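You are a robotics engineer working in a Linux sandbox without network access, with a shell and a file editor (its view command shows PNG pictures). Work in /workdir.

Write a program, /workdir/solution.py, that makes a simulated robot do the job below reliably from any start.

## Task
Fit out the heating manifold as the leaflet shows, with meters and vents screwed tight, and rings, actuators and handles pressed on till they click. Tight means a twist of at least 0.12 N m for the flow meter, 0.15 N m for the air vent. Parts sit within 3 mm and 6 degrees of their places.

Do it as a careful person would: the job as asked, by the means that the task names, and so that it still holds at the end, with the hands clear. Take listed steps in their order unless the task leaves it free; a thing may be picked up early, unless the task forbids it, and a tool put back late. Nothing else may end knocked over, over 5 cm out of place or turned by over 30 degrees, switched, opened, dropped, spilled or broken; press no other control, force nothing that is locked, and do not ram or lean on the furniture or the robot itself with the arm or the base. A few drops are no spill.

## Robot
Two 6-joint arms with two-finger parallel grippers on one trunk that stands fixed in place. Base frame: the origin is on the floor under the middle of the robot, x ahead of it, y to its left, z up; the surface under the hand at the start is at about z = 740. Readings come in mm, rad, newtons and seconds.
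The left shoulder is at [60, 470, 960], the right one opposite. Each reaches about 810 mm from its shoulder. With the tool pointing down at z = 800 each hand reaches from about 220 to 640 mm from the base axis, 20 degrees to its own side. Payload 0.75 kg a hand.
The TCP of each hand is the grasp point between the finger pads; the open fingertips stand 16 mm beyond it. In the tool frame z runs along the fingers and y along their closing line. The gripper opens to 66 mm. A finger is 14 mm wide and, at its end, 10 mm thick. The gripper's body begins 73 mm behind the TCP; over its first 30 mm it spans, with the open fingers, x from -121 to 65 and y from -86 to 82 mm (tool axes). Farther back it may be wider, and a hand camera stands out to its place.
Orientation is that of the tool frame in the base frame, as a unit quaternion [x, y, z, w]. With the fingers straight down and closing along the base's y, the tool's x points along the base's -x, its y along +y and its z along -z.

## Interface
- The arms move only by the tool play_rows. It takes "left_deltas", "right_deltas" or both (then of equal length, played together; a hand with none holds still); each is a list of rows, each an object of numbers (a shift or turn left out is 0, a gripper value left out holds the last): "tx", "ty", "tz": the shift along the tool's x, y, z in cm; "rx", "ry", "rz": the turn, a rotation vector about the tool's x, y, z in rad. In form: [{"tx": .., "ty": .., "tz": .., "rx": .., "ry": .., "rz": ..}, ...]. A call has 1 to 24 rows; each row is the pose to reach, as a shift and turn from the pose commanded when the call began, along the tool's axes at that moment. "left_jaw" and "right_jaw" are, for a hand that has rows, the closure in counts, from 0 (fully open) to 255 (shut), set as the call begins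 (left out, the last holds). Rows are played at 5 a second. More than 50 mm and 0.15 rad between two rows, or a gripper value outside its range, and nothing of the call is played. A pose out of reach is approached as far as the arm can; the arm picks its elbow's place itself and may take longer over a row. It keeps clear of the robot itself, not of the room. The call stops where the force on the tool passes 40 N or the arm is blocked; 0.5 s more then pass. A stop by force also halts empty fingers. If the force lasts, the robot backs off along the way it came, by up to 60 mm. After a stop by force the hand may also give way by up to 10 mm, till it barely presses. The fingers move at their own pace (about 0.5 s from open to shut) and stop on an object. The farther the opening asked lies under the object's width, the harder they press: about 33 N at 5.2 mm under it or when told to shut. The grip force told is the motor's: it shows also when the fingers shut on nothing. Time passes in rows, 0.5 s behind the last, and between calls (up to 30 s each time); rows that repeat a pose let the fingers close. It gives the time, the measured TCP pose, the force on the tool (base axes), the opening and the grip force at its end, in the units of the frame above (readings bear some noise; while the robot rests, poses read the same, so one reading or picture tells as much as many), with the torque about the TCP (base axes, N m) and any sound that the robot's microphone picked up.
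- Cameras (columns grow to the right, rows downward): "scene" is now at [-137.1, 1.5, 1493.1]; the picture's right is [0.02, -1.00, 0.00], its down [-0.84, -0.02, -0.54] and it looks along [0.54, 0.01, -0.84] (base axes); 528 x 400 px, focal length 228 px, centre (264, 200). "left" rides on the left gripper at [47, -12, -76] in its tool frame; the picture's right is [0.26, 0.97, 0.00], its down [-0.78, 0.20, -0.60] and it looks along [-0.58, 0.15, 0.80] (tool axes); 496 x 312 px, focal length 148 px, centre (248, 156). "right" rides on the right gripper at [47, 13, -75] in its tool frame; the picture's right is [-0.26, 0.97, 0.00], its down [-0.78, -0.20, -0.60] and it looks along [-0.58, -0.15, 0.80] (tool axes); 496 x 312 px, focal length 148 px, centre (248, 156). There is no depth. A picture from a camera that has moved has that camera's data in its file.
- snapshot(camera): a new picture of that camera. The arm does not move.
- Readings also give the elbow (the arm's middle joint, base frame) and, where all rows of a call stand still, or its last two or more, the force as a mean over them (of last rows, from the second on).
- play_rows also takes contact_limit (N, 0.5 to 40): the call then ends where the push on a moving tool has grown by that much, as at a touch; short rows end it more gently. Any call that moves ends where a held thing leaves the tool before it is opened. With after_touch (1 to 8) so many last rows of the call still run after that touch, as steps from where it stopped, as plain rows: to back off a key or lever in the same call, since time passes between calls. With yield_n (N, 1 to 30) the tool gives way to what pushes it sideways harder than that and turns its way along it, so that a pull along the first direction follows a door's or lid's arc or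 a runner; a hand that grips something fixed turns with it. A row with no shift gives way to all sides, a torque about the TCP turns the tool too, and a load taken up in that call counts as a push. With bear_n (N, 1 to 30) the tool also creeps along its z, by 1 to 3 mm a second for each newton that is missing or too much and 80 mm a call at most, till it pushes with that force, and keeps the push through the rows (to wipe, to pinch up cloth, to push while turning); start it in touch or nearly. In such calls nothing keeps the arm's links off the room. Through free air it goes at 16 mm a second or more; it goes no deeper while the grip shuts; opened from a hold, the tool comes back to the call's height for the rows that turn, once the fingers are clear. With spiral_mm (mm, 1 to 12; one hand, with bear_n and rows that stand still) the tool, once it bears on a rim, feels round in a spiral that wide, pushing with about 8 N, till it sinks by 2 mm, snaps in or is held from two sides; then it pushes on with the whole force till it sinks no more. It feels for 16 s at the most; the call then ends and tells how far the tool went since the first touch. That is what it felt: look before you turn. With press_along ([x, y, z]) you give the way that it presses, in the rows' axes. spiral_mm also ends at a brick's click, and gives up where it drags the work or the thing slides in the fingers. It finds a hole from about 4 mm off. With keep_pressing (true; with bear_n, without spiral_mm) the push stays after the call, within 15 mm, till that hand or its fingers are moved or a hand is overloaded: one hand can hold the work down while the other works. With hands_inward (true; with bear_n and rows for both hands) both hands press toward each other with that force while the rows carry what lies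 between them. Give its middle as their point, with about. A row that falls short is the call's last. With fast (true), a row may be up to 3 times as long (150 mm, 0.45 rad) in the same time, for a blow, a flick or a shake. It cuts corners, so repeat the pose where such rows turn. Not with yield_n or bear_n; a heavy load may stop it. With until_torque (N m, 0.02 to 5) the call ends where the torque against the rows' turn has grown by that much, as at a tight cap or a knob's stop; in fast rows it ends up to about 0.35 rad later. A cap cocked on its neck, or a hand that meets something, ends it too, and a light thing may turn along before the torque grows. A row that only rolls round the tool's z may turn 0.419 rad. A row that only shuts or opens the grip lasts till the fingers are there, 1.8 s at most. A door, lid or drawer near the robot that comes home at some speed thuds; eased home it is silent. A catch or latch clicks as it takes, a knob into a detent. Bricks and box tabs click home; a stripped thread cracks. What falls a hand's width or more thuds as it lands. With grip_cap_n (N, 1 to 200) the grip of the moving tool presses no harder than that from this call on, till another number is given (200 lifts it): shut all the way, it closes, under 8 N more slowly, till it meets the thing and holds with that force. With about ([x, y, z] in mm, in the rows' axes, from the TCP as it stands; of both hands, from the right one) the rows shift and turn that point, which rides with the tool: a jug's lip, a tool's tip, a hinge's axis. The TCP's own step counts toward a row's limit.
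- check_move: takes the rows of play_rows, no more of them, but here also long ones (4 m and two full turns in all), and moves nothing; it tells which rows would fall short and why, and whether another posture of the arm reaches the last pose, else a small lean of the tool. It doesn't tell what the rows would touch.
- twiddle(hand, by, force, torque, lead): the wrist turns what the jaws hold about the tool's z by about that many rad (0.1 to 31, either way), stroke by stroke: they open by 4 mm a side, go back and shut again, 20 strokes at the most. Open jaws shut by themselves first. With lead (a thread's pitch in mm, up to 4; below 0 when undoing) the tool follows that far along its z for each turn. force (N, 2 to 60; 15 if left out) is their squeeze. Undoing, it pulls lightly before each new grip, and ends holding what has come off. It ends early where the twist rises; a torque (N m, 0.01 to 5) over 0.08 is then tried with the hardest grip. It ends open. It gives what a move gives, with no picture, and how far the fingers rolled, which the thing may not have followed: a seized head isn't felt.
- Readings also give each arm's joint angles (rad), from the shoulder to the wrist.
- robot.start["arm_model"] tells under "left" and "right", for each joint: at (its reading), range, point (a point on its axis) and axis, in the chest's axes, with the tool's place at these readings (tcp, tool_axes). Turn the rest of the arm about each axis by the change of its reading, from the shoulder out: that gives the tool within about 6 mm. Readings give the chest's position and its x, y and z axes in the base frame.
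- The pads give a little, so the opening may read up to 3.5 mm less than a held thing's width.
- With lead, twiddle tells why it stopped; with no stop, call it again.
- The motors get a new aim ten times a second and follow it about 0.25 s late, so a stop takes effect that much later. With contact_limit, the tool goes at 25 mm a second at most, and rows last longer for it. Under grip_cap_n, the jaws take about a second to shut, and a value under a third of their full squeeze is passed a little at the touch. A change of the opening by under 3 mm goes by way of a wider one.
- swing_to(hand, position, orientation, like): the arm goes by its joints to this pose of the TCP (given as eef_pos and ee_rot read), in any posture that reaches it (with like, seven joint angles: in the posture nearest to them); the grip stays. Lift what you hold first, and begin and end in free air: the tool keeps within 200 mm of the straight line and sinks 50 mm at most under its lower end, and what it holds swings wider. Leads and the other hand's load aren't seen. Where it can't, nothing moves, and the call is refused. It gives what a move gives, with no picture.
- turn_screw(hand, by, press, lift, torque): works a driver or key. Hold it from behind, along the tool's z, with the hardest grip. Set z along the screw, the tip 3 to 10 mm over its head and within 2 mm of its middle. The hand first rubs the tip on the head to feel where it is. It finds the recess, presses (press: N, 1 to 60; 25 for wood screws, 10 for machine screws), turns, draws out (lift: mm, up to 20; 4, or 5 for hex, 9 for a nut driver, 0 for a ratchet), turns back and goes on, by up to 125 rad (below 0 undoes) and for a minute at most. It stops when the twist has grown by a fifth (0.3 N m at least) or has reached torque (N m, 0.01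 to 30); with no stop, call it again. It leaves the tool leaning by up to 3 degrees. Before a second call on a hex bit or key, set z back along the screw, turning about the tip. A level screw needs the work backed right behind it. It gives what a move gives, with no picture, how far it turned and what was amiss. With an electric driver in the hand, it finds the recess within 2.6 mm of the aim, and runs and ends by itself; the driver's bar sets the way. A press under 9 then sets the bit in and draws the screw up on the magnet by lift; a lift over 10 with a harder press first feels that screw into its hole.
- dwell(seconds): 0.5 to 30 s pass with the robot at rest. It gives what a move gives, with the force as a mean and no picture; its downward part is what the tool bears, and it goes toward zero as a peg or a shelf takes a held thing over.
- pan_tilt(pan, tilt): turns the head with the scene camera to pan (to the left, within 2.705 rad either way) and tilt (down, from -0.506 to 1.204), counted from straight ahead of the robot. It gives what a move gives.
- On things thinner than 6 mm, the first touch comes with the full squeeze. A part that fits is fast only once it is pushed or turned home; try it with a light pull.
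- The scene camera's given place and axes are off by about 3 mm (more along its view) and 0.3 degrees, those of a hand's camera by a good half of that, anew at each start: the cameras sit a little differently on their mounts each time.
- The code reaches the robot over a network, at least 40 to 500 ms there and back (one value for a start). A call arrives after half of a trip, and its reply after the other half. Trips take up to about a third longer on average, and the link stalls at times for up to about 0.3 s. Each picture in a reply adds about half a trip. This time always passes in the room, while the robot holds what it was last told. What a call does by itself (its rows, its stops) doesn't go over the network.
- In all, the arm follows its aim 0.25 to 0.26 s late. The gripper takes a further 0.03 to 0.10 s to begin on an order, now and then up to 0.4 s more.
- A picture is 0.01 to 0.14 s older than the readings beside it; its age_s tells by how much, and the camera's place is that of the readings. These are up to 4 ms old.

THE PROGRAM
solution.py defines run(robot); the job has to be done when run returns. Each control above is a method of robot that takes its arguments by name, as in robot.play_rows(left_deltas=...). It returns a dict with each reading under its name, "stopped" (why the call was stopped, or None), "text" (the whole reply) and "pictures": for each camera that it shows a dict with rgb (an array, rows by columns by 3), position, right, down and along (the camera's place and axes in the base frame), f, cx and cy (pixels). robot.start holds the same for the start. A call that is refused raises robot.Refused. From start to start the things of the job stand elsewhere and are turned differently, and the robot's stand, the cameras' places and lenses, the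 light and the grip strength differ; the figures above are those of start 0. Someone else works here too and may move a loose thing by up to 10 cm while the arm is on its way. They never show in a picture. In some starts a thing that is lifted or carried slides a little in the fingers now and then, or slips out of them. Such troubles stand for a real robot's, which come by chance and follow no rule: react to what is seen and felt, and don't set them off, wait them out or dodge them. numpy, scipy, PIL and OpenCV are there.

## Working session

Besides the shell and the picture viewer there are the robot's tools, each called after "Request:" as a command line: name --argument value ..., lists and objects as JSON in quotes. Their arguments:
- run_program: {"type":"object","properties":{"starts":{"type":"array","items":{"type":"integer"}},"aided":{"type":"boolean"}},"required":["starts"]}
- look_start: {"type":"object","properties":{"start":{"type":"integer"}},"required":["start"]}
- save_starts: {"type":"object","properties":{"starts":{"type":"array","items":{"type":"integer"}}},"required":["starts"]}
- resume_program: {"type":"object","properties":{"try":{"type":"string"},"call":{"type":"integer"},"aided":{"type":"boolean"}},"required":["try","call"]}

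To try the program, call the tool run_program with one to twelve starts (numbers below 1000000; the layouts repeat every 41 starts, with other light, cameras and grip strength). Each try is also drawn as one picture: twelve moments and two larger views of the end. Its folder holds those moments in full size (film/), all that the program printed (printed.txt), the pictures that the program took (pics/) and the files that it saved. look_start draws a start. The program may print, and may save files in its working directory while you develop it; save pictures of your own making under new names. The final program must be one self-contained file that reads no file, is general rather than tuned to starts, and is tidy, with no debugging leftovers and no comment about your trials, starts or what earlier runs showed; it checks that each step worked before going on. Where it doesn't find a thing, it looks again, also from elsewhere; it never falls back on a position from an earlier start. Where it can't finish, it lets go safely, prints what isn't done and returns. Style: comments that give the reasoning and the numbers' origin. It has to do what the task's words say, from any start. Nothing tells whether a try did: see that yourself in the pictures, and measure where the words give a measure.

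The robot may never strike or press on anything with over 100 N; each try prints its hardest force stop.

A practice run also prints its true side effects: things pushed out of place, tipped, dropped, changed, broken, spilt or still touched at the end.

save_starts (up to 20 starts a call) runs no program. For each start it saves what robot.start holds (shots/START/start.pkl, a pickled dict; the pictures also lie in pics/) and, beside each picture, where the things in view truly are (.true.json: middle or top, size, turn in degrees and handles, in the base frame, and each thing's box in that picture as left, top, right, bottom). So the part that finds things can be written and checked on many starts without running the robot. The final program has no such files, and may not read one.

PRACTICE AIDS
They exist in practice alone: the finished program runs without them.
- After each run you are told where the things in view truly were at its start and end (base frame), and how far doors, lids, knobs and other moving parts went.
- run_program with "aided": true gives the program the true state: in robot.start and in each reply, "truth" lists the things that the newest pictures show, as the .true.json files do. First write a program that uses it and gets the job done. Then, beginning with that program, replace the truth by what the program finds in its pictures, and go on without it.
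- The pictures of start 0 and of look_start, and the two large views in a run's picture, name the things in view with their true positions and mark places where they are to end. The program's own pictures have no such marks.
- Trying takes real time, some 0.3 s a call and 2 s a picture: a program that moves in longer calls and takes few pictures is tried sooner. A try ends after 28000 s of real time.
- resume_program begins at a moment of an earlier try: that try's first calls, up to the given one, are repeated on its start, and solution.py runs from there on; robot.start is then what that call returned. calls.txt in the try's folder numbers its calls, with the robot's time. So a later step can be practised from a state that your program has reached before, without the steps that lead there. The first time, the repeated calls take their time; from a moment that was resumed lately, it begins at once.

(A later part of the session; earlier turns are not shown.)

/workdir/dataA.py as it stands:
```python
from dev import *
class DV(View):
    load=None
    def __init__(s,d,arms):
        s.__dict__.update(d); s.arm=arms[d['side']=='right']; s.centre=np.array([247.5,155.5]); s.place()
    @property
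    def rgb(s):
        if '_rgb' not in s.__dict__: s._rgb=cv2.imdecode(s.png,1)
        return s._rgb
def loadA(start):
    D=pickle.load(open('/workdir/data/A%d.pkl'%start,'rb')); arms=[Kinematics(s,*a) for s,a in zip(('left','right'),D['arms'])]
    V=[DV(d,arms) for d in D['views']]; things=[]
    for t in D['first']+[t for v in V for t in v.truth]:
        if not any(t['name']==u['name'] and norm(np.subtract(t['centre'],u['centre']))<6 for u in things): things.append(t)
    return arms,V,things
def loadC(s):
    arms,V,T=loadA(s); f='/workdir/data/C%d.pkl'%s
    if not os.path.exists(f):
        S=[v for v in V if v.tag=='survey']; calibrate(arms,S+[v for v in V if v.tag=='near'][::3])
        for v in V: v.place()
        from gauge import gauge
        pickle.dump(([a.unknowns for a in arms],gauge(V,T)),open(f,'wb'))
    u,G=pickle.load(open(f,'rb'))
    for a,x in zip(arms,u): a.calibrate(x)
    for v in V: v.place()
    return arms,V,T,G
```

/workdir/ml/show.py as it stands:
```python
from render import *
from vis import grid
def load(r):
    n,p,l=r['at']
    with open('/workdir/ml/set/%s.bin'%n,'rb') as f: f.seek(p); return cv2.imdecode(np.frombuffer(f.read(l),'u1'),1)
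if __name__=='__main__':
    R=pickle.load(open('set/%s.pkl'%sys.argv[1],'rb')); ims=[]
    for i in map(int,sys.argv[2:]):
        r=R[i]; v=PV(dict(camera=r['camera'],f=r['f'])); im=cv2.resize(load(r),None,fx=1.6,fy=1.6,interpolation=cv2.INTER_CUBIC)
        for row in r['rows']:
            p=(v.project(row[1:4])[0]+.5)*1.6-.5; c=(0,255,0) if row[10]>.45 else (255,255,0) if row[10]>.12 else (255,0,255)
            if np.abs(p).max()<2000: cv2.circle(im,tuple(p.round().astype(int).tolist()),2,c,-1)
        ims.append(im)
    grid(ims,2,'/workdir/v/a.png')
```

```bash
cd /workdir; cat ml/common.py ml/fine.py ml/det.py
```

```text
import os; os.environ['OMP_NUM_THREADS']=os.environ['OPENBLAS_NUM_THREADS']='1'
from show import *
import net,glob,multiprocessing as mp
from collections import defaultdict
cv2.setNumThreads(1)
_g={}
def chart_image(rgb,cam,f,axes,dist,n):
    if n not in _g: a=np.arange(n,dtype=F32)-F32((n-1)/2); u,v=np.meshgrid(a,a); _g[n]=np.stack([u.ravel(),v.ravel(),np.ones(n*n,F32),(u*u+v*v).ravel()])
    M=((cam[:3,:3].T@axes)[:,[0,1,2,2]]*[1/dist,1/dist,1,-1/(4*dist*dist)]).astype(F32); r=M@_g[n]; z=F32(f)/np.maximum(r[2],F32(.05))
    return cv2.remap(rgb,(r[0]*z+F32(247.5)).reshape(n,n),(r[1]*z+F32(155.5)).reshape(n,n),cv2.INTER_LINEAR)
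_r=np.random.default_rng(5); LUTS=[(np.clip((np.arange(256)[:,None]/255)**np.exp(_r.normal(0,.1))*np.exp(_r.normal(0,.12)+_r.normal(0,.03,3)),0,1)*4-1.8).reshape(256,1,3).astype(F32) for _ in range(500)]
SATS=[(s*np.eye(3)+(1-s)/3).astype(F32) for s in np.exp(_r.normal(0,.13,50))]
def colour(im,rng,aug=True):
    if not aug: return im.astype(F32)*F32(4/255)-F32(1.8)
    u=rng.random(4)
    if u[0]<.1: im=cv2.GaussianBlur(im,(0,0),.5+6*u[0])
    x=cv2.LUT(im,LUTS[int(u[1]*500)]); return cv2.transform(x,SATS[int(u[3]*50)]) if u[2]<.4 else x
def ns(G):
    X=G/(np.linalg.norm(G)+1e-9); t=X.shape[0]>X.shape[1]; X=X.T if t else X
    for _ in range(5): A=X@X.T; X=3.4445*X+(-4.775*A+2.0315*A@A)@X
    return X.T if t else X
def views(buf,P0):
    a=np.frombuffer(buf,F32); o=0; out=[]
    for l in P0:
        out.append([])
        for p in l: out[-1].append(a[o:o+p.size].reshape(p.shape)); o+=p.size
    return out
def sets(val):
    R,Rv=[],[]
    for f in sorted(glob.glob('/workdir/ml/set/*.pkl')): (Rv if os.path.basename(f)[:-4] in val.split(',') else R).extend(pickle.load(open(f,'rb')))
    return R,Rv
def args(**d):
    import argparse; ap=argparse.ArgumentParser(); ap.add_argument('out'); ap.add_argument('--init')
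    for k,v in dict(dict(steps=2000,lr=2e-3,wd=.03,every=500,val='S116,S117',runw=1.,warm=150),**d).items(): ap.add_argument('--'+k,type=type(v),default=v)
    return ap.parse_args()
def fit(A,P0,make_step,report,tie=None):
    """make_step(rng) gives a function that adds one batch's gradient"""
    n=sum(p.size for l in P0 for p in l); print(n,'weights',flush=True); ctx=mp.get_context('fork'); pb=ctx.RawArray('f',n); gb=[ctx.RawArray('f',n) for _ in range(2)]; bar=ctx.Barrier(2); P=views(pb,P0); GG=[views(g,P0) for g in gb]
    for l,m in zip(P,P0):
        for p,q in zip(l,m): p[...]=q
    def worker(me):
        one=make_step(np.random.default_rng([me,int(time.time())])); S=defaultdict(float); t0=time.time(); mine=[(i,j) for i in range(len(P)) for j in range(len(P[i])) if i%2==me]
        M={k:np.zeros_like(P[k[0]][k[1]]) for k in mine}; V={k:np.zeros_like(M[k]) for k in mine}; flat=np.frombuffer(gb[me],F32)
        for step in range(1,A.steps+1):
            flat[:]=0; one(P,GG[me],S); bar.wait(); lr=A.lr*min(step/A.warm,1,(1-step/(A.steps+1))/.8+.003)
            for i,j in mine:
                g=GG[0][i][j]+GG[1][i][j]; p=P[i][j]; m=M[i,j]; v=V[i,j]
                if not np.isfinite(g).all(): continue
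                if tie: g=tie(i,j,g)
                if j!=1 and i<len(P)-1: m*=F32(.95); m+=g; p*=F32(1-lr*A.wd); p-=F32(lr*.2*np.sqrt(max(g.shape)))*ns(g+F32(.95)*m)
                else: m+=F32(.1)*(g-m); v+=F32(.005)*(g*g-v); p-=F32(lr*(1.5 if j==1 else .3))*m/(np.sqrt(v/F32(1-.995**step))+F32(1e-3))
                if tie and step%50==0: p[...]=tie(i,j,p)
            bar.wait()
            if me==0 and (step%A.every==0 or step==A.steps): print(step,int(time.time()-t0),report(P,S),flush=True); S.clear(); pickle.dump([[p.copy() for p in l] for l in P],open(A.out,'wb'))
    ctx.Process(target=worker,args=(1,),daemon=True).start(); worker(0)
"""the net that corrects a guessed pose"""
from common import *
ZOOM=np.array([.76,1.6,1.5,.88,.8,1.15,1.02,1.02,1.25,1.3,1.5,1.5,1.0,1.0,1.3,.6,.7]); N=64; NK=17
SPEC=((4,32,48,2,9),(2,56,64,2,9),(2,48,96,1,9),(4,144,192,2,1),(1,14,0,0,1)); NCOND=NK*3+4
CW=np.array([1.3,1,1.3,.9,1.2,1.4,1.,1.,1.3,.5,.9,1.,1.2,.5,.07,.04,.4])
def cross(a,b): return a[:,[1,2,0]]*b[:,[2,0,1]]-a[:,[2,0,1]]*b[:,[1,2,0]]
def dot(a,b): return (a*b).sum(1,keepdims=True)
def rot(a,r): t=np.sqrt(dot(r,r))+1e-9; k=r/t; return a*np.cos(t)+cross(k,a)*np.sin(t)+k*dot(k,a)*(1-np.cos(t))
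def canon(k,eye,c,a,w,flip):
    """chart axes (n,3,3 columns), distance and condition"""
    z=unit(c-eye); rg=norm(c-eye); hd=((k==6)|(k==7))[:,None]
    a=np.where((k==1)[:,None]&(dot(a,z)>0),-a,a); y=np.where(hd,cross(z,w),-(a-z*dot(a,z))); y=unit(y+1e-6*cross(z,np.array([[.3,.5,.8]]))); y=np.where(dot(y,a)>0,-y,y); x=cross(y,z)*flip[:,None]
    w=np.where(dot(w,x)<0,-w,w); A=np.stack([x,y,z],2); la=np.einsum('ni,nij->nj',a,A); lw=np.einsum('ni,nij->nj',w,A)*hd
    cond=np.zeros((len(k),NCOND),F32); i=np.arange(len(k)); cond[i,k]=1; cond[i,NK+k]=la[:,1]; cond[i,2*NK+k]=la[:,2]; cond[:,-4]=la[:,0]; cond[:,-3]=lw[:,0]; cond[:,-2]=lw[:,2]; cond[:,-1]=100/rg-.6
    return A,rg*ZOOM[k],cond,la,lw
def weights(rows,rg):
    k=rows[:,0].astype(int); return CW[k]*(rows[:,10]>.35)*(rg<450)*np.where(rg>300,.25,1)*np.where((rg<125)&(k<9),3.5,1)*np.where(rows[:,11]>1.5,rows[:,11],1)*((k>8)|(rows[:,4]==rows[:,4])|(rows[:,7]==rows[:,7]))
def samples(r,rgb,rng,n,aug=True,level=None):
    rows=r['rows'].astype(float); eye=r['camera'][:3,3]; d=rows[:,1:4]-eye; RG=norm(d); w=weights(rows,RG)
    if w.sum()==0: return []
    n=min(n,int(w.sum()*1.2)+2); i=rng.choice(len(w),n,p=w/w.sum()); k=rows[i,0].astype(int); c=rows[i,1:4]; a=rows[i,4:7]; l=rows[i,7:10]; rg=RG[i]; z=unit(d[i]); hd=(k==6)|(k==7)
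    a=np.where((k==1)[:,None],l,a); a=np.where(((k>8)&(k<16))[:,None],EZ,a); a=np.where(((k==12)|(k==13))[:,None],r.get('bar',-EY),a); w=np.where(hd[:,None],l,EX)
    u=rng.random(n) if level is None else np.full(n,level); lv=(u>.5).astype(int)+(u>.82); land=(k>8)&(k<16)
    e=rng.normal(size=(n,3))*(np.array([1.1,2.6,4.5])[lv]/np.minimum(ZOOM[k],1.2))[:,None]; c0=eye+unit(c+e-eye)*(rg*np.exp(rng.normal(size=n)*np.array([.02,.05,.09])[lv]))[:,None]
    t=rng.normal(size=(n,3))*np.where(land,.03,np.array([.055,.17,.42])[lv])[:,None]; wild=(u>.93)&~land&(k<16); t[wild]=unit(t[wild])*rng.uniform(.5,3.14,(wild.sum(),1)); t=np.where((wild&hd)[:,None],w*rng.uniform(-3.14,3.14,(n,1))+.25*t/3,t); a0,w0=rot(a,t),rot(w,t)
    seen=np.ones(n); neg=np.flatnonzero(rng.random(n)<(.16 if level is None else 0))
    for j in neg:
        m=rng.random(); k[j]=kk=rng.integers(NK) if m<.8 else k[j]
        if m>.4: zz=unit(np.r_[(rng.uniform([0,0],[496,312])-[247.5,155.5])/r['f'],1])@r['camera'][:3,:3].T if m<.8 else unit(z[j]+rng.normal(size=3)*22/rg[j]); c0[j]=eye+zz*(np.clip((eye[2]-rng.uniform(750,860))/max(-zz[2],.3),80,450) if m<.8 and m>.45 else rng.uniform(75,110) if m<.45 else rg[j])
        same=(rows[:,0]==kk)&(rows[:,10]>.05); zz=unit(c0[j]-eye); bad=same.any() and (norm(d[same]-(d[same]@zz)[:,None]*zz)<14/min(ZOOM[kk],1)).any()
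        b=c0[j]-r['board']; seen[j]=-1 if bad or (kk>14 and not -520<b[1]<400) else 0; a0[j]=EZ if rng.random()<.5 or 8<kk<16 else unit(rng.normal(size=3)); w0[j]=unit(np.cross(a0[j],rng.normal(size=3)))
    A,dist,cond,la,lw=canon(k,eye,c0,a0,w0,rng.choice([-1,1],n)); loc=lambda v:np.einsum('ni,nij->nj',v,A); l=loc(z); ta,tw=loc(a),loc(w)
    ta=np.where((k==1)[:,None]&(dot(ta,la)<0),-ta,ta); tw=np.where(dot(tw,lw)<0,-tw,tw); T=np.zeros((n,13),F32); T[:,0]=seen; T[:,1:3]=2*dist[:,None]*l[:,:2]/np.maximum(1+l[:,2:],.01)/4; T[:,3]=np.log(rg/norm(c0-eye))*12; T[:,4:7]=(ta-la)*4; T[:,7:10]=(tw-lw)*4*hd[:,None]
    T[:,10]=k; T[:,11]=np.where(k>8,2,rows[i,11]!=float(F32(1.001))); T[:,12]=rg
    return [(colour(chart_image(rgb,r['camera'],r['f'],A[j],dist[j],N),rng,aug),cond[j],T[j]) for j in range(n) if seen[j]>=0]
# outputs: 0 seen, 1:3 shift (4 px), 3 log range (1/12), 4:7 axis (1/4), 7:10 wing (1/4), 10:14 log spreads (shift, range, axis across, axis along)
GROUPS=((slice(1,3),.06,1.),(slice(3,4),.04,.8),(slice(4,6),.03,.8),(slice(6,7),.04,.6))
def loss(o,T,S):
    o=o.reshape(len(T),-1); g=np.zeros_like(o); seen=T[:,0]; p=1/(1+np.exp(-np.clip(o[:,0],-20,20))); g[:,0]=(p-seen)*np.where(seen>0,1,3)*3; k=T[:,10]; part=((k<9)|(k==16))*seen; e=o[:,:10]-T[:,:10]; E=[]
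    S['fn']+=((p<.5)*seen).sum(); S['fp']+=((p>.5)*(1-seen)).sum(); S['pos']+=seen.sum(); S['neg']+=(1-seen).sum()+1e-9
    for j,(sl,fl,w) in enumerate(GROUPS):
        m=(seen if j<2 else part)*np.where(k>13,.4,1); d=np.sqrt((e[:,sl]**2).sum(1)+(fl*.5)**2); sg=np.exp(np.clip(o[:,10+j]-1.5,-6,2)); wt=m*w/(sg+fl)**.7; g[:,sl]=e[:,sl]*(wt/d)[:,None]; g[:,10+j]=m*np.clip(1-d/sg,-3,1)*.35; E.append(d)
        if j==2: d=np.sqrt((e[:,7:10]**2).sum(1)+.0004); g[:,7:10]=e[:,7:10]*(wt*((k==6)|(k==7))/d)[:,None]
    S.setdefault('E',[]).append(np.c_[T[:,10:13],E[0]*4/ZOOM[k.astype(int)],E[1]/12*100,E[2]/4*57,E[3]/4*57][seen>0])
    return g.reshape(len(T),1,1,-1)
def fmt(S):
    E=np.vstack(S['E']); o='fn %.3f fp %.3f'%(S['fn']/S['pos'],S['fp']/S['neg'])
    for tag,m in(('R',E[:,1]==1),('S',(E[:,1]==0)&(E[:,2]>125)),('H',(E[:,1]<2)&(E[:,2]<125)),('M',(E[:,1]==2)&(E[:,0]<14))): o+=' |%s %.2f %.1f%%'%(tag,*np.median(E[m,3:5],0))+(' %.1f %.1f'%tuple(np.median(E[m,5:],0)) if tag!='M' else '')
    return o
def batch(b): return (np.stack([c[j] for c in b]) for j in range(3))
if __name__=='__main__':
    A=args(batch=64,every=1000); R,Rv=sets(A.val); pw=np.array([A.runw if r['at'][0][0]=='R' else 1. for r in R]); pw/=pw.sum(); rng=np.random.default_rng(0); val=[]
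    for r in [Rv[i] for i in rng.integers(len(Rv),size=400)]: val+=[(np.round((c[0]+1.8)*255/4).astype('u1'),*c[1:]) for c in samples(r,load(r),rng,5,False,.6)]
    def make_step(rng):
        buf=[]; order=[]
        def one(P,G,S):
            for _ in range(A.batch//16):
                while len(buf)<500:
                    if not order: order.extend(rng.choice(len(R),2000,p=pw))
                    r=R[order.pop()]; buf.extend(samples(r,load(r),rng,12))
                b=[]
                for j in rng.integers(480,size=16): buf[j],buf[-1]=buf[-1],buf[j]; b.append(buf.pop())
                x,c,T=batch(b); keep=[]; net.backward(P,keep,c,loss(net.forward(P,x,c,keep),T,S),G)
        return one
    def report(P,S):
        Sv=defaultdict(float); Sv['neg']=1
        for j in range(0,len(val),16): x,c,T=batch(val[j:j+16]); loss(net.forward(P,colour(x,0,False),c),T,Sv)
        return fmt(S)+'  VAL '+fmt(Sv)[18:]
    print(len(R),'pictures'); fit(A,pickle.load(open(A.init,'rb')) if A.init else net.init(SPEC,NCOND,rng),make_step,report)
"""the net that proposes things; weights tied under quarter turns"""
from common import *
NC,NO=17,9; SPEC=((4,32,32,2,9),(2,64,64,4,9),(1,96,192,1,1),(1,NC*NO,0,0,1))
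CW=np.array([1.2,1,1.5,.8,1.2,1.3,1.3,1.3,1.2,.45,.9,1.1,1.1,.5,.15,.2,.6])
def crop(r,rgb,rng,n,aug=True):
    rows=r['rows']; cam=r['camera']; eye=cam[:3,3]; d=rows[:,1:4]-eye; rg=norm(d); d=d/rg[:,None]; k=rows[:,0].astype(int); vis=rows[:,10]
    w=CW[k]*(vis>.4)*(rg<480)*np.where(rg<125,.15,1)*np.where((rows[:,11]==1)&(k<9),1.5,1)*np.where(rows[:,11]>1.5,rows[:,11],1)
    if rng.random()<.2 or w.sum()==0:
        z=unit(np.r_[(rng.uniform([0,0],[496,312])-[247.5,155.5])/r['f'],1])@cam[:3,:3].T; dist=np.clip((eye[2]-rng.uniform(750,820))/max(-z[2],.45),90,480); jit=0
    else:
        i=rng.choice(len(w),p=w/w.sum()); z=d[i]; dist=rg[i]*np.exp(rng.uniform(-.36,.3)+(rng.uniform(0,.22) if 8<k[i]<14 else 0)); jit=n*.25
    x=unit(np.cross(z,rng.normal(size=3))); y=np.cross(z,x); z=unit(z+(x*rng.uniform(-1,1)+y*rng.uniform(-1,1))*jit/dist); x=unit(x-z*(x@z)); axes=np.c_[x,np.cross(z,x)*rng.choice([-1,1]),z]
    x=colour(chart_image(rgb,cam,r['f'],axes,dist,n),rng,aug)
    l=d@axes; p=l[:,:2]/np.maximum(1+l[:,2:],1e-3); px=2*dist*p+(n-1)/2; sc=dist*(1+(p*p).sum(1))/rg; m=n//8
    T=np.zeros((m,m,NC),F32); W=np.ones((m,m,NC),F32); regs=[]; cx=np.arange(m)*8+3.5; b=eye+z*dist-r['board']
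    if not(-520<b[1]<330): W[...,16]=0
    if b[1]>420: W[...,15]=0
    if r.get('partial'): W*=.1
    use=np.flatnonzero((np.abs(px-(n-1)/2)<n/2+12).all(1)&(vis>.06)&(sc>.4)&(sc<2.3)); pos=[]
    for i in use:
        dx,dy=px[i,0]-cx,px[i,1]-cx; dd=np.hypot(dx[None],dy[:,None]); edge=n/2-np.abs(px[i]-(n-1)/2).max(); good=vis[i]>.4 and .62<sc[i]<1.75 and rg[i]<520 and edge>3
        W[...,k[i]][dd<(11 if good else 16)]=0
        if good: pos.append((i,dx,dy,dd,edge))
    for i,dx,dy,dd,edge in pos:
        T[...,k[i]][dd<6.5]=1; W[...,k[i]][dd<6.5]=1; iy,ix=np.nonzero(dd<10.5); t=np.full((len(ix),NO),np.nan,F32); t[:,1]=dx[ix]/8; t[:,2]=dy[iy]/8; t[:,3]=np.log(sc[i])*5
        def local(a): a=a@axes; return a-(l[i]+EZ)*(a@(l[i]+EZ))/(1+l[i,2])+2*EZ*(a@l[i])
        if rows[i,4]==rows[i,4]: t[:,4:7]=local(rows[i,4:7])
        if rows[i,7]==rows[i,7]:
            a=local(rows[i,7:10])
            if k[i]==1: t[:,4:7]=a*-np.sign(a[2])
            else: t[:,7:]=a[0]**2-a[1]**2,2*a[0]*a[1]
        ww=np.where(dd[iy,ix]<6.5,1,.35); regs.append((iy,ix,k[i],t,ww/ww.sum()*(.3 if k[i] in(14,15) else 1)*np.clip(edge/24,.2,1)*min(vis[i]+.2,1),rows[i,11]!=F32(1.001)))
    return x,T,W,regs
LW=np.array([0,1.2,1.2,.7,2.5,2.5,2.5,1.6,1.6],F32)
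def loss(out,batch,S):
    shape=out.shape; out=out.reshape(*shape[:3],NC,NO); g=np.zeros_like(out); T=np.stack([b[1] for b in batch]); W=np.stack([b[2] for b in batch]); p=1/(1+np.exp(-np.clip(out[...,0],-25,25))); e=p-T
    g[...,0]=W*e*np.where(T>0,1.,np.abs(e)*.9+.1)*1.5; S['heat']+=float((W*e*e).sum()); S['n']+=len(batch); S['fp']+=float(((p>.3)*(W>0)*(T==0)).sum())
    R=[(np.full(len(r[0]),j),r[0],r[1],np.full(len(r[0]),r[2]),r[3],r[4],np.full(len(r[0]),r[5]),np.full(len(r[0]),p[j,r[0],r[1],r[2]].max())) for j,b in enumerate(batch) for r in b[3] if len(r[0])]
    if R:
        j,iy,ix,k,t,w,real,top=(np.concatenate(c) for c in zip(*R)); o=out[j,iy,ix,k]; e=np.nan_to_num(o-t); err=np.hypot(e[:,1],e[:,2])*8; gr=np.zeros_like(e)
        for sl,delta in((slice(1,3),.06),(slice(3,4),.06),(slice(4,7),.04),(slice(7,9),.05)): gr[:,sl]=e[:,sl]/np.sqrt((e[:,sl]**2).sum(1,keepdims=True)+delta**2)
        np.add.at(g,(j,iy,ix,k),gr*LW*w[:,None].astype(F32))
        for tag,m in(('R',real&(k<9)),('S',~real),('M',(k>8)&(k<14))):
            S[tag+'w']+=w[m].sum(); S[tag+'miss']+=(w*(top<.3))[m].sum()*100; S[tag+'off']+=(w*err)[m].sum(); S[tag+'sc']+=(w*np.abs(e[:,3])*20)[m].sum(); S[tag+'ax']+=(w*norm(e[:,4:7])*57)[m].sum()
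    return g.reshape(shape)
def stream(R,pw,rng,n,per):
    buf=[]
    while True:
        for i in rng.choice(len(R),512,p=pw):
            rgb=load(R[i]); buf+=[crop(R[i],rgb,rng,n) for _ in range(per)]
            while len(buf)>(200 if n==96 else 30): j=rng.integers(len(buf)); buf[j],buf[-1]=buf[-1],buf[j]; yield buf.pop()
def fmt(S): return 'heat %.3f fp %.3f '%(S['heat']/S['n'],S['fp']/S['n'])+' '.join('|%s %.1f%% %.2f %.1f %.1f'%(t,*(S[t+k]/max(S[t+'w'],1e-9) for k in('miss','off','sc','ax'))) for t in 'RSM')
def sides(P):
    c=3; out=[]
    for l in P: out.append(int(round(np.sqrt(len(l[0])/c)))); c=l[-1].shape[1] if len(l)==3 else l[0].shape[1]
    return out
def quarter(w,f,first,k):
    """the weights (f*f*cin, cout) for the copy turned by k quarters"""
    w=np.rot90(w.reshape(f,f,-1,w.shape[-1]),k); return (w if first else np.roll(w,k*w.shape[2]//4,2)).reshape(-1,w.shape[-1])
def make_tie(P):
    fs=sides(P); n=len(P)
    def tie(i,j,g):
        if i==n-1: return g
        q=g.shape[1]//4
        if j==1: return np.tile(g.reshape(len(g),4,q).mean(1),4)
        f=fs[i] if j==0 else 1; b=sum(quarter(g[:,k*q:(k+1)*q],f,i==0,-k) for k in range(4))*F32(.25)
        return np.hstack([quarter(b,f,i==0,k) for k in range(4)])
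    return tie
if __name__=='__main__':
    A=args(batch=12,every=1000); R,Rv=sets(A.val); pw=np.array([A.runw if r['at'][0][0]=='R' else 1. for r in R]); pw/=pw.sum(); rng=np.random.default_rng(0); val=[]
    for r in [Rv[i] for i in rng.integers(len(Rv),size=500)]: c=crop(r,load(r),rng,96,False); val.append((np.round((c[0]+1.8)*255/4).astype('u1'),*c[1:]))
    if A.init: P0=pickle.load(open(A.init,'rb')); tie=make_tie(P0)
    else:
        P0=net.init(SPEC,1,rng); tie=make_tie(P0); P0=[[tie(i,j,p)*F32(2) for j,p in enumerate(l)] for i,l in enumerate(P0)]; P0[-1][1][0,::NO]=-5
    def make_step(rng):
        small,big=stream(R,pw,rng,96,5),stream(R,pw,rng,160,2)
        def one(P,G,S):
            for src,cnt in [(small,4)]*(A.batch//6)+[(big,1)]*(A.batch//12):
                b=[next(src) for _ in range(cnt)]; keep=[]; c=np.ones((cnt,1),F32); out=net.forward(P,np.stack([c[0] for c in b]),c,keep); net.backward(P,keep,c,loss(out,b,S),G)
        return one
    def report(P,S):
        Sv=defaultdict(float)
        for j in range(0,len(val),4): loss(net.forward(P,colour(np.stack([c[0] for c in val[j:j+4]]),0,False),np.ones((4,1),F32)),val[j:j+4],Sv)
        return fmt(S)+'  VAL '+fmt(Sv)
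    print(len(R),'pictures'); fit(A,P0,make_step,report,tie)
```

```bash
cd /workdir; cat ml/gen.py runlib.py dev.py; ls -la ml/set | head -40; tail -3 ml/f1.log ml/d1.log
```

```text
"""makes training pictures: real views with drawn parts added, and 3D labels"""
from render import *
import glob
SLEEVES=[('sl',x,y) for x in(36,-32) for y in(134,76.5,19)]+[('sm',104,-76),('sm',104,-139.5),('ss',36,-55),('ss',36,-129)]
def man_things(F,skip=()):
    """F: manifold frame (u,v,h). returns solids [(key,T,label)]"""
    out=[]
    for j,(vv,h) in enumerate(((-48,60),(48,80))):
        for key,u,name in [('vp' if j==0 else 'mp',u,'port') for u in(-50,0,50)]+[('ap',100,'port'),('we',-100,'well'),('st',-153,'stem')]:
            L=size(key)[0]; out.append((key,F@pose([u,vv,h+L/2]),None if (j,u) in skip else (K[name],apply(F,[[u,vv,h+L]])[0],(j,u))))
        out.append(('bar',F@frame([-32,vv,h],EX),None))
        if (j,-194) not in skip: out.append((None,None,(K['inlet'],apply(F,[[-194,vv,h]])[0],(j,-194))))
        out.append((None,None,(K['plug'],apply(F,[[127,vv,h]])[0],None)))
    return out
def seats(j_u=None):
    S=[(0,(1,u),[u,48,136]) for u in(-50,0,50)]+[(1,(1,u),[u,48,128]) for u in(-50,0,50)]+[(2,(0,u),[u,-48,96]) for u in(-50,0,50)]+[(3,(0,u),[u,-48,112]) for u in(-50,0,50)]
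    for k,u,h in((4,100,114),(5,-100,98),(6,-153,101),(8,-187,60)): S+=[(k+(j if k==6 else 0),(j,-194 if k==8 else u),[u,96*j-48,h+20*j]) for j in(0,1)]
    return S
def masks():
    f='/workdir/ml/masks.pkl'
    if os.path.exists(f): return pickle.load(open(f,'rb'))
    A={}
    for s in range(100,118):
        for v in loadC(s)[1]:
            if v.tag=='near':
                o=min((8,13.5,19,22,29.5,37.5,45,55,66),key=lambda o:abs(o-v.opening)); a=A.setdefault((v.side,o),[0,0]); a[0]=a[0]+(v.rgb.max(2)<75).astype('f'); a[1]+=1
    M={k:cv2.morphologyEx((a[0]/a[1]>.6).astype('u1'),cv2.MORPH_OPEN,np.ones((3,3)))>0 for k,a in A.items()}; pickle.dump(M,open(f,'wb')); return M
MASKS=masks()
def finger_depth(v):
    m=MASKS[min((k for k in MASKS if k[0]==v.side),key=lambda k:abs(k[1]-v.opening))]; D=np.full((312,496),np.inf,F32); C=inverse(v.tool)@v.camera
    r=(grid_rays(v,(slice(0,312),slice(0,496)),1)[0].reshape(312,496,3)[m])@v.tool[:3,:3].astype(F32); d=np.full(len(r),95,F32); o=C[:3,3].astype(F32)
    for t in np.arange(110,10,-2.5):
        x,y,z=(o+F32(t)*r).T; d[(z<17)&(np.abs(x)<8+.36*(16-z))&(np.abs(y)>v.opening/2)&(np.abs(y)<v.opening/2+32)]=t
    D[m]=d; return D
def box_depth(v,T,half,rays):
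    o=((v.eye-T[:3,3])@T[:3,:3]).astype(F32); d=rays@T[:3,:3].astype(F32); h=np.array(half,F32)
    with np.errstate(all='ignore'): a,b=(-h-o)/d,(h-o)/d
    t0=np.minimum(a,b).max(1); return np.where((np.maximum(a,b).min(1)>t0)&(t0>0),t0,np.inf).reshape(312,496)
def lab(k,c,T=None,known=True,site=None,w=1.,arrow=None):
    a=np.full(3,np.nan); l=np.full(3,np.nan)
    if T is not None and known:
        if k==1: l=T[:3,2]
        else: a=T[:3,2]
        if k in(6,7): l=T[:3,0]
    if arrow is not None: a=arrow
    return dict(k=k,c=np.array(c,float),a=a,l=l,site=site,w=w,own=None)
def part_pose(t,G,fix=None):
    k=K[t['name']]; c=apply(G,[t['centre']])[0]
    if t['tilt']<=1 or t['tilt']>=179:
        for z in(740,754):
            if abs(c[2]-LEN[k]/2-z)<.9: c[2]=z+LEN[k]/2
        return pose(c,G[:3,:3]@turn([0,0,t['yaw']*DEG])@turn([np.pi*(t['tilt']>90),0,0])),True
    if fix is not None: return pose(c,fix),True
    return pose(c,G[:3,:3]@turn([0,0,t['yaw']*DEG])@turn([t['tilt']*DEG,0,0])),False
def static_scene(T,G,fixes={}):
    get=lambda n:[t for t in T if t['name']==n]; B=G@pose(np.array(get('manifold kit board')[0]['centre'])*[1,1,0]+[-.5,0,0])
    F=B@pose([0,-437,740],turn([0,0,-np.pi/2])); solids=[]; extra=[]
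    for t in T:
        if t['name'] in K:
            P,known=part_pose(t,G,fixes.get(tuple(t['centre']))); solids.append((K[t['name']],P,lab(K[t['name']],P[:3,3],P,known)))
        elif 'pack' in t['name']: solids.append((None,None,lab(K['pack'],apply(G,[t['centre']])[0])))
        elif t['name']=='manifold leaflet':
            a=t['yaw']*DEG; e,b=heading(np.array(a)),heading(np.array(a+np.pi/2))
            for sg in(-1,1): solids.append((None,None,lab(K['corner'],apply(G,[np.array(t['centre'])*[1,1,0]+e*210*sg-b*96.5+740*EZ])[0],arrow=G[:3,:3]@e*-sg,w=.3)))
    for key,x,y in SLEEVES:
        L=size(key)[0]; solids.append((key,B@pose([x,y,754+L/2]),lab(K['sleeve'],apply(B,[[x,y,754+L]])[0])))
    for key,P,l in man_things(F): solids.append((key,P,l and lab(l[0],l[1],site=l[2])))
    return B,F,solids
def own_of_point(v,c,r):
    px,d=v.project(c); rr=r*v.f/max(d,1)
    if d<5 or not(-rr<px[0]<495+rr and -rr<px[1]<311+rr): return None
    lo=np.maximum(px-rr,0).astype(int); hi=np.minimum(px+rr+1,[496,312]).astype(int); w=(slice(lo[1],hi[1]),slice(lo[0],hi[0]))
    return w,np.full((hi[1]-lo[1],hi[0]-lo[0]),norm(c-v.eye)-(12 if r<20 else 35),F32)
def scene_depth(v,B,solids):
    rays=grid_rays(v,(slice(0,312),slice(0,496)),1)[0]; D=np.minimum(finger_depth(v),box_depth(v,B@pose([0,0,747]),(132.5,170,7),rays)); L=[]
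    for key,P,l in solids:
        o=depth_of(v,key,P) if key is not None and norm(P[:3,3]-v.eye)<650 else None
        if o: D[o[0]]=np.minimum(D[o[0]],o[1])
        if l:
            l=dict(l); l['own']=o if l['k']<9 else own_of_point(v,l['c'],{K['pack']:22,K['plug']:17,K['inlet']:16}.get(l['k'],9))
            if l['own'] and l['k'] in(K['plug'],K['inlet']): l['own']=(l['own'][0],l['own'][1]-15)
            if l['own']: L.append(l)
    return D,L
def finish(v,D,L,occupied=()):
    rows=[]
    for l in L:
        if l['site'] in occupied and l['k']>8: continue
        w,o=l['own']; m=np.isfinite(o)
        if m.sum()<4: continue
        vis=(D[w][m]>o[m]-2.5).mean(); px,d=v.project(l['c']); edge=min(px[0],495-px[0],px[1],311-px[1])*d/v.f if d>1 else -99
        vis*=np.clip(.55+edge/25,0,1); rows.append([l['k'],*l['c'],*l['a'],*l['l'],vis,l['w']])
    return np.array(rows,F32).reshape(-1,12)
REST={0:(95,),1:(90,),2:(81,),3:(90,180),4:(85,89),5:(56,56,90,180),6:(90,90,180),7:(90,90,180),8:(90,180,180)}
def random_pose(k,rng):
    u=rng.random(); t=0 if u<.2 else rng.choice(REST[k])+rng.normal(0,3) if u<.65 else rng.uniform(0,55) if u<.82 else np.arccos(rng.uniform(-1,1))/DEG
    sp=rng.uniform(0,7) if k not in(6,7) or u>.75 else rng.normal(0,.05)
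    return turn([0,0,rng.uniform(0,7)])@turn([t*DEG,0,0])@turn([0,0,sp])
def low_point(k,R):
    if k in(6,7): p=np.array([[x,y,z] for x,yy,zs in((7.5,6.5,(-10.5,6.5)),(-7.5,6.5,(-10.5,6.5)),(26,4,(-3.5,10.5)),(-26,4,(-3.5,10.5))) for y in(yy,-yy) for z in zs]); return (p@R[2]).min()
    p=np.array(PROF[k]); return ((p[:,1]-LEN[k]/2)*R[2,2]-p[:,0]*np.sqrt(max(1-R[2,2]**2,0))).min()
def axis_pts(k,P): return P[:3,3]+np.linspace(-1,1,5)[:,None]*(P[:3,0]*21 if k in(6,7) else P[:3,2]*max(LEN[k]/2-9,0))
RAD={0:10,1:14,2:11,3:19,4:14,5:17,6:8,7:8,8:18,'sl':13,'sm':12,'ss':8}
GRIPS={0:((13.8,(48,68)),(19,(24,34))),1:((29,(5,8)),),2:((22,(15,22)),),3:((38,(20,47)),),4:((30,(32,57)),),5:((37.5,(26,30)),(8.5,(6,14))),6:((13,(7,13)),(52,(10,15))),7:((13,(7,13)),(52,(10,15))),8:((37.5,(8,14)),)}
def shadow(v,img,D,k,P,floor,light,rng):
    s=np.zeros((156,248),F32)
    for d,pw in zip(light.dirs[:2],(1,.6)):
        m=np.zeros((156,248),'u1')
        for c in axis_pts(k,P):
            q=c-d*(c[2]-floor)/d[2]; px,z=v.project(q+RAD[k]*heading(np.linspace(0,6.3,10)))
            if (z>10).all(): cv2.fillConvexPoly(m,np.clip(px/2,-999,999).astype('i'),1)
        s+=m*F32(pw)
    return s
def compose(v,D,L,B,F,solids,rng,hand=True,mount=True,count=7):
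    img,white=prep(v); D=D.copy(); L=list(L); light=Light(rng,white); g=v.rgb[...,1].astype(F32); new=[]; occ=set()
    sharpness=np.abs(cv2.Laplacian(g,-1)).mean()/max(np.abs(cv2.Laplacian(cv2.GaussianBlur(g,(0,0),1.5),-1)).mean(),1e-3); blur=float(np.clip(1.35-.16*sharpness,.3,1.1))*rng.uniform(.8,1.2); sharp=rng.uniform(0,.9)*(blur<.7)
    taken=[(axis_pts(key,P) if key in LEN else P[None,:3,3],RAD[key]) for key,P,l in solids if key in RAD]; Fi,Bi=inverse(F),inverse(B)
    for _ in range(count*5):
        if len(new)>=count: break
        r=v.rays(rng.uniform([20,10],[476,300]))
        if r[2]>-.45: continue
        c=v.eye+r*(755-v.eye[2])/r[2]; m=apply(Fi,c[None])[0]; b=apply(Bi,c[None])[0]
        if norm(c-v.eye)>380 or not(-190<b[0]<200 and -330<b[1]<290) or (m[0]>-215 and abs(m[1])<105) or (b[0]>150 and b[1]<0): continue
        k=rng.choice(9,p=np.array([1.2,1,1.4,.9,1.2,1.4,.9,.9,1.3])/10.2); R=random_pose(k,rng); floor=754 if abs(b[0])<138 and abs(b[1])<175 else 740; c[2]=floor-low_point(k,R); P=pose(c,R); a=axis_pts(k,P)
        if any(norm(a[:,None]-p[None]).min()<RAD[k]+r for p,r in taken): continue
        taken.append((a,RAD[k])); new.append((k,P,floor))
    if new:
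        s=sum(shadow(v,img,D,k,P,f,light,rng) for k,P,f in new); s=cv2.resize(cv2.GaussianBlur(np.minimum(s,1.4),(0,0),rng.uniform(.6,2.2)),(496,312)); img*=(1-rng.uniform(.1,.38)*s)[...,None]
    if mount and rng.random()<.75:
        stage=rng.integers(1,26); S=seats()
        for i,(k,site,c) in enumerate(S):
            if i<stage and rng.random()<.93 and not(k==2 and stage>i+3):
                if k==1 and site not in occ: continue
                R=turn([0,-np.pi/2,0]) if k==8 else turn([0,0,rng.uniform(0,7)*(k not in(6,7))]); up=rng.uniform(0,7)*(rng.random()<.25); R=turn(rng.normal(0,.01+.01*up,3))@R
                new.append((k,F@pose(c+up*R[:,2],R),740)); occ.add(site)
    if hand:
        opts=[(k,w,s) for k in GRIPS for w,s in GRIPS[k] if abs(w-v.opening)<3.1]
        if opts and rng.random()<.93:
            k,w,s=opts[rng.integers(len(opts))]; phi=rng.normal(0,.1) if rng.random()<.4 else rng.uniform(-1.4,1.4) if rng.random()<.8 else rng.uniform(-3.14,3.14)
            if k==5 and w<10: phi=np.pi+rng.uniform(-1.4,1.4)
            R=turn([rng.normal(0,.02),0,0])@turn([0,phi+np.pi,0])@turn([0,0,rng.uniform(0,7) if k not in(6,7) else np.pi/2*(w>40)]); P=v.tool@pose(np.array([rng.normal(0,2.5),0,rng.uniform(-3,13)])-R[:,2]*(rng.uniform(*s)-LEN[k]/2),R); new.append((k,P,740))
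    new.sort(key=lambda n:-norm(n[1][:3,3]-v.eye)+30*(n[0]==1)*0); before=img.copy()
    for k,P,floor in new:
        o=draw(v,img,D,k,P,light,rng,blur,floor,sharp)
        if o: l=lab(k,P[:3,3],P); l['own']=o; l['w']=1.001; L.append(l)
    img+=(np.abs(img-before).max(2,keepdims=True)>.01)*rng.standard_normal(img.shape,F32)*F32(rng.uniform(.002,.015))
    return np.clip(img*255+.5,0,255).astype('u1'),finish(v,D,L,occ)
def record(v,rgb,rows,B):
    return dict(jpg=cv2.imencode('.jpg',rgb,[cv2.IMWRITE_JPEG_QUALITY,96,cv2.IMWRITE_JPEG_SAMPLING_FACTOR,cv2.IMWRITE_JPEG_SAMPLING_FACTOR_444])[1],camera=v.camera,f=v.f,rows=rows,board=B[:3,3])
def make(s,reps=3):
    arms,V,T,G=loadC(s); rng=np.random.default_rng(s); f='/workdir/data/X%d.pkl'%s; fixes={}
    if os.path.exists(f): G,fixes=pickle.load(open(f,'rb'))
    B,F,solids=static_scene(T,G,fixes); out=[]
    for v in V:
        D,L=scene_depth(v,B,solids); out.append(record(v,v.rgb,finish(v,D,L),B))
        for r in range(reps if v.tag=='near' else 2): out.append(record(v,*compose(v,D,L,B,F,solids,rng),B))
        if v.tag=='near' and v.opening<56 and abs(v.opening-45)>2:
            for r in range(4): out.append(record(v,*compose(v,D,L,B,F,solids,rng,count=2*(r%2),mount=r%2),B))
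        del v._rgb,v.soft
    store('S%d'%s,out)
def store(name,out):
    os.makedirs('/workdir/ml/set',exist_ok=True); pos=0
    with open('/workdir/ml/set/%s.bin'%name,'wb') as f:
        for r in out: j=r.pop('jpg').tobytes(); f.write(j); r['at']=(name,pos,len(j)); pos+=len(j)
    pickle.dump(out,open('/workdir/ml/set/%s.pkl'%name,'wb'))
if __name__=='__main__':
    for s in sys.argv[1:]: t=time.time(); make(int(s)); print(s,time.time()-t,flush=True)
import os; os.environ['OMP_NUM_THREADS']=os.environ['OPENBLAS_NUM_THREADS']='1'
from dataA import *
from vis import *
from i_job import *
import glob
NAMES=['flow meter','lock ring','valve insert','valve actuator','air vent','dial thermometer','blue wing handle','red wing handle','inlet cap']
def load_run(name):
    p='/workdir/runs/%s/'%name; arms=[Kinematics(s,a[0],a[1]) for s,a in zip(('left','right'),pickle.load(open(p+'cal.pkl','rb')))]
    for a,c in zip(arms,pickle.load(open(p+'cal.pkl','rb'))): a.calibrate(c[2])
    V=[]
    with open(p+'views.pkl','rb') as f:
        while True:
            try: V.append(DV(pickle.load(f),arms))
            except EOFError: break
    return arms,V
def outline(w,kind,P,col=(255,0,255)):
    for sol in apply(P,kind.solids): cv2.polylines(w.rgb,[cv2.convexHull(np.round(w.project(sol)[0]*16).astype('i'))],True,col,1,cv2.LINE_AA,4)
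def text(im,s,y=12): cv2.putText(im,s,(2,y),0,.42,(0,255,255),1); return im
class Off(Job):
    def __init__(s,name,call):
        p='/workdir/runs/%s/ck/'%name; n=max(int(f[:-4]) for f in os.listdir(p) if int(f[:-4])<=call); st=pickle.load(open(p+'%d.pkl'%n,'rb')); s.call=n
        sc=s.scene=Scene(); s.arms=[]
        for side,(sh,m,u,c,k,j,pk) in zip(('left','right'),st['arms']): a=Kinematics(side,sh,m); a.calibrate(u); a.side,a.q,a.load,a.opening=side,c,None,66; a.tool=a.true(c); s.arms.append(a)
        for t,(f,d) in zip(sc.seats,st['seats']): t.filled,t.done=f,d
        for f,(x,w) in zip((sc.manifold,sc.board),st['fix']): f.state,f.weight=x,w
        sc.table_edge=st['edge']; sc.located=True
        for d in st['things']: t=Thing.__new__(Thing); t.__dict__.update(d); t.scene=sc; t.kind=KINDS[t.mark] if t.mark<PORT else None; sc.things.append(t)
        s.planner=Planner(sc,s.arms)
def plan_image(sc,c,th=None,half=75,size=300):
    H=Heights(sc.solids([th])); k=(np.array(c[:2])-H.CORNER).astype(int); im=np.clip((H.plans[0][k[0]-half:k[0]+half,k[1]-half:k[1]+half]/10-740)*2.5+40,0,255).astype('u1'); im=cv2.cvtColor(cv2.resize(im,(size,size),interpolation=0),cv2.COLOR_GRAY2RGB)
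    if th:
        for sol in apply(th.pose,th.kind.solids): cv2.polylines(im,[cv2.convexHull(np.round((sol[:,:2]-c[:2]+half)[:,::-1]*size/2/half).astype('i'))],True,(255,0,255),1)
    return im[::-1,::-1].copy()
def near_views(V,c,n,lo=0,hi=1e9):
    W=[v for v in V if lo<=v.call<=hi and v.shows(c,400) and not v.hides(c)]
    return sorted(W,key=lambda v:norm(v.eye-c))[:n]
def why(P,sc,th):
    kind=th.kind; H=Heights(sc.solids([th])); g=P.any_grasp[kind]; F=frames_of(kind,th.pose); T=(F[:,None]@g['tool']).reshape(-1,4,4); W=np.tile(g['span'],len(F))
    m=(-T[:,2,2]>np.cos(58*DEG))&(np.abs(T[:,2,1])<.7); T,W=T[m],W[m]; r=np.any([a.reaches(T) for a in P.arms],0); b=H.gap(apply(T,BODY),3)>6; f=H.gap(finger_points(T,W),0)>1.2
    return 'lean %d reach %d body %d fingers %d reach+body %d reach+fingers %d body+fingers %d all %d'%(m.sum(),r.sum(),b.sum(),f.sum(),(r&b).sum(),(r&f).sum(),(b&f).sum(),(r&b&f).sum())
import sys; sys.path.insert(0,'/workdir/src')
import pickle,time,os
from c_calib import *
np.set_printoptions(linewidth=220,suppress=True,precision=2)
def log(*a):
    with open('log.txt','a') as f: print(*a,file=f)
def extra(r): return ' '.join(l for l in r['text'].split('\n') if not l.startswith(('left_','right_','left j','right j','clock','chest','head','truth')))[:400]
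class Rec:
    """logs calls"""
    def __init__(s,robot): s._r=robot; s.start=robot.start; s.Refused=robot.Refused; s.n=0; s.truth=robot.start.get('truth'); s.last=robot.start
    def __getattr__(s,k):
        f=getattr(s._r,k)
        def g(**kw):
            r=f(**kw); s.n+=1
            if 'truth' in r: s.truth=r['truth']
            if 'clock' in r: s.last=r
            with open('calls.log','a') as fl:
                o={a:(len(b) if a.endswith('deltas') else b) for a,b in kw.items() if a not in('position','orientation','like')}
                print(s.n,r.get('clock'),k,o,*((r['left_width'],r['right_width'],r['left_eef_pos'],r['right_eef_pos'],r['left_ft_force'],r['right_ft_force'],extra(r)) if 'clock' in r else ()),file=fl)
            return r
        return g
def park(arm):
    arm.swing(arm.joints(pointing_down([330,-500*arm.sign,1060])))
def survey_poses(arm,n,seed=0,z=(940,1000)):
    rng=np.random.default_rng(seed); out=[]
    while len(out)<n:
        p=np.array([rng.uniform(300,600),rng.uniform(-450,100) if arm.sign>0 else rng.uniform(-50,400),rng.uniform(*z)])
        az=np.arctan2(p[1]-arm.shoulder[1],p[0]-60); t=rng.uniform(0,.45); a=rng.uniform(0,2*np.pi)
        T=pointing_down(p,az+rng.uniform(-2.3,2.3),(t*np.cos(a),t*np.sin(a)))
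        if arm.reaches(T): out.append(T)
    q=arm.joints(np.array(out)); return q[np.argsort(q[:,5])]
def startup(robot,n=16,dwell=True):
    arms=[Arm(robot,'left'),Arm(robot,'right')]; V=[]
    park(arms[1])
    for a in arms:
        for q in survey_poses(a,n):
            a.swing(q)
            if dwell: a.read(robot.dwell(seconds=0.5))
            V.append(a.look())
        park(a)
    t=time.time(); log('calib',calibrate(arms,V),time.time()-t,[a.unknowns/CALIBRATION_SPREAD for a in arms])
    return arms,V
def vdict(v,**k): return dict(rgb=v.rgb,camera=v.camera,tool=v.tool,f=v.f,side=v.arm.side,opening=v.opening,q=v.q,**k)
class PV(View):
    load=None
    def __init__(s,d): s.__dict__.update(d); s.eye=s.camera[:3,3]; s.centre=np.array([247.5,155.5])
def save_cal(arms,name='cal.pkl'): pickle.dump([(a.shoulder,a.mount,a.unknowns) for a in arms],open(name,'wb'))
def load_cal(robot,name):
    arms=[]
    for side,(sh,m,u) in zip(('left','right'),pickle.load(open(name,'rb'))):
        a=Arm.__new__(Arm); Kinematics.__init__(a,side,sh,m); a.calibrate(u); a.robot,a.side,a.jaw,a.load,a.clicked=robot,side,0,None,False; a.read(robot.start); a.forget_command(); arms.append(a)
    return arms

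def _swing(self,q):
    self.command=q-self.sag(q)+STICTION*np.tanh((q-self.q)/0.01); self.command_known=False; self.restate_command()
Arm.swing=_swing
total 1282772
drwxr-xr-x 2 agent agent     4096 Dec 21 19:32 .
drwxr-xr-x 3 agent agent     4096 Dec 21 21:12 ..
-rw-r--r-- 1 agent agent 57839112 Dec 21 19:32 S100.bin
-rw-r--r-- 1 agent agent  1220996 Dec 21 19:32 S100.pkl
-rw-r--r-- 1 agent agent 47539285 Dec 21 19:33 S101.bin
-rw-r--r-- 1 agent agent  1097934 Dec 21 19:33 S101.pkl
-rw-r--r-- 1 agent agent 54969032 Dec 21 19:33 S102.bin
-rw-r--r-- 1 agent agent  1165722 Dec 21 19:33 S102.pkl
-rw-r--r-- 1 agent agent 50892716 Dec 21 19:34 S103.bin
-rw-r--r-- 1 agent agent  1121241 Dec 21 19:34 S103.pkl
-rw-r--r-- 1 agent agent 53042493 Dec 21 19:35 S104.bin
-rw-r--r-- 1 agent agent  1178488 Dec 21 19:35 S104.pkl
-rw-r--r-- 1 agent agent 51531321 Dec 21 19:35 S105.bin
-rw-r--r-- 1 agent agent  1226337 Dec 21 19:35 S105.pkl
-rw-r--r-- 1 agent agent 46998369 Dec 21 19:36 S106.bin
-rw-r--r-- 1 agent agent  1156290 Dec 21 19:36 S106.pkl
-rw-r--r-- 1 agent agent 48913412 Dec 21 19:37 S107.bin
-rw-r--r-- 1 agent agent  1179178 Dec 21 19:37 S107.pkl
-rw-r--r-- 1 agent agent 48112126 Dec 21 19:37 S108.bin
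-rw-r--r-- 1 agent agent  1193029 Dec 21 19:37 S108.pkl
-rw-r--r-- 1 agent agent 49539971 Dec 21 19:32 S109.bin
-rw-r--r-- 1 agent agent  1216598 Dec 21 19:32 S109.pkl
-rw-r--r-- 1 agent agent 52187471 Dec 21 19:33 S110.bin
-rw-r--r-- 1 agent agent  1195190 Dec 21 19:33 S110.pkl
-rw-r--r-- 1 agent agent 47981081 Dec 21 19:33 S111.bin
-rw-r--r-- 1 agent agent  1118383 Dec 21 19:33 S111.pkl
-rw-r--r-- 1 agent agent 47137628 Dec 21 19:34 S112.bin
-rw-r--r-- 1 agent agent  1224832 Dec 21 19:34 S112.pkl
-rw-r--r-- 1 agent agent 41449205 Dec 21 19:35 S113.bin
-rw-r--r-- 1 agent agent  1142590 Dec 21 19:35 S113.pkl
-rw-r--r-- 1 agent agent 51147012 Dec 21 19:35 S114.bin
-rw-r--r-- 1 agent agent  1221023 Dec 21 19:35 S114.pkl
-rw-r--r-- 1 agent agent 47841878 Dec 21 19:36 S115.bin
-rw-r--r-- 1 agent agent  1304205 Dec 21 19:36 S115.pkl
-rw-r--r-- 1 agent agent 48063579 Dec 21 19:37 S116.bin
-rw-r--r-- 1 agent agent  1181265 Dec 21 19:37 S116.pkl
-rw-r--r-- 1 agent agent 47766972 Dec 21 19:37 S117.bin
-rw-r--r-- 1 agent agent  1223715 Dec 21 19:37 S117.pkl
-rw-r--r-- 1 agent agent 44998908 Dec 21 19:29 S118.bintail: option used in invalid context -- 3
```

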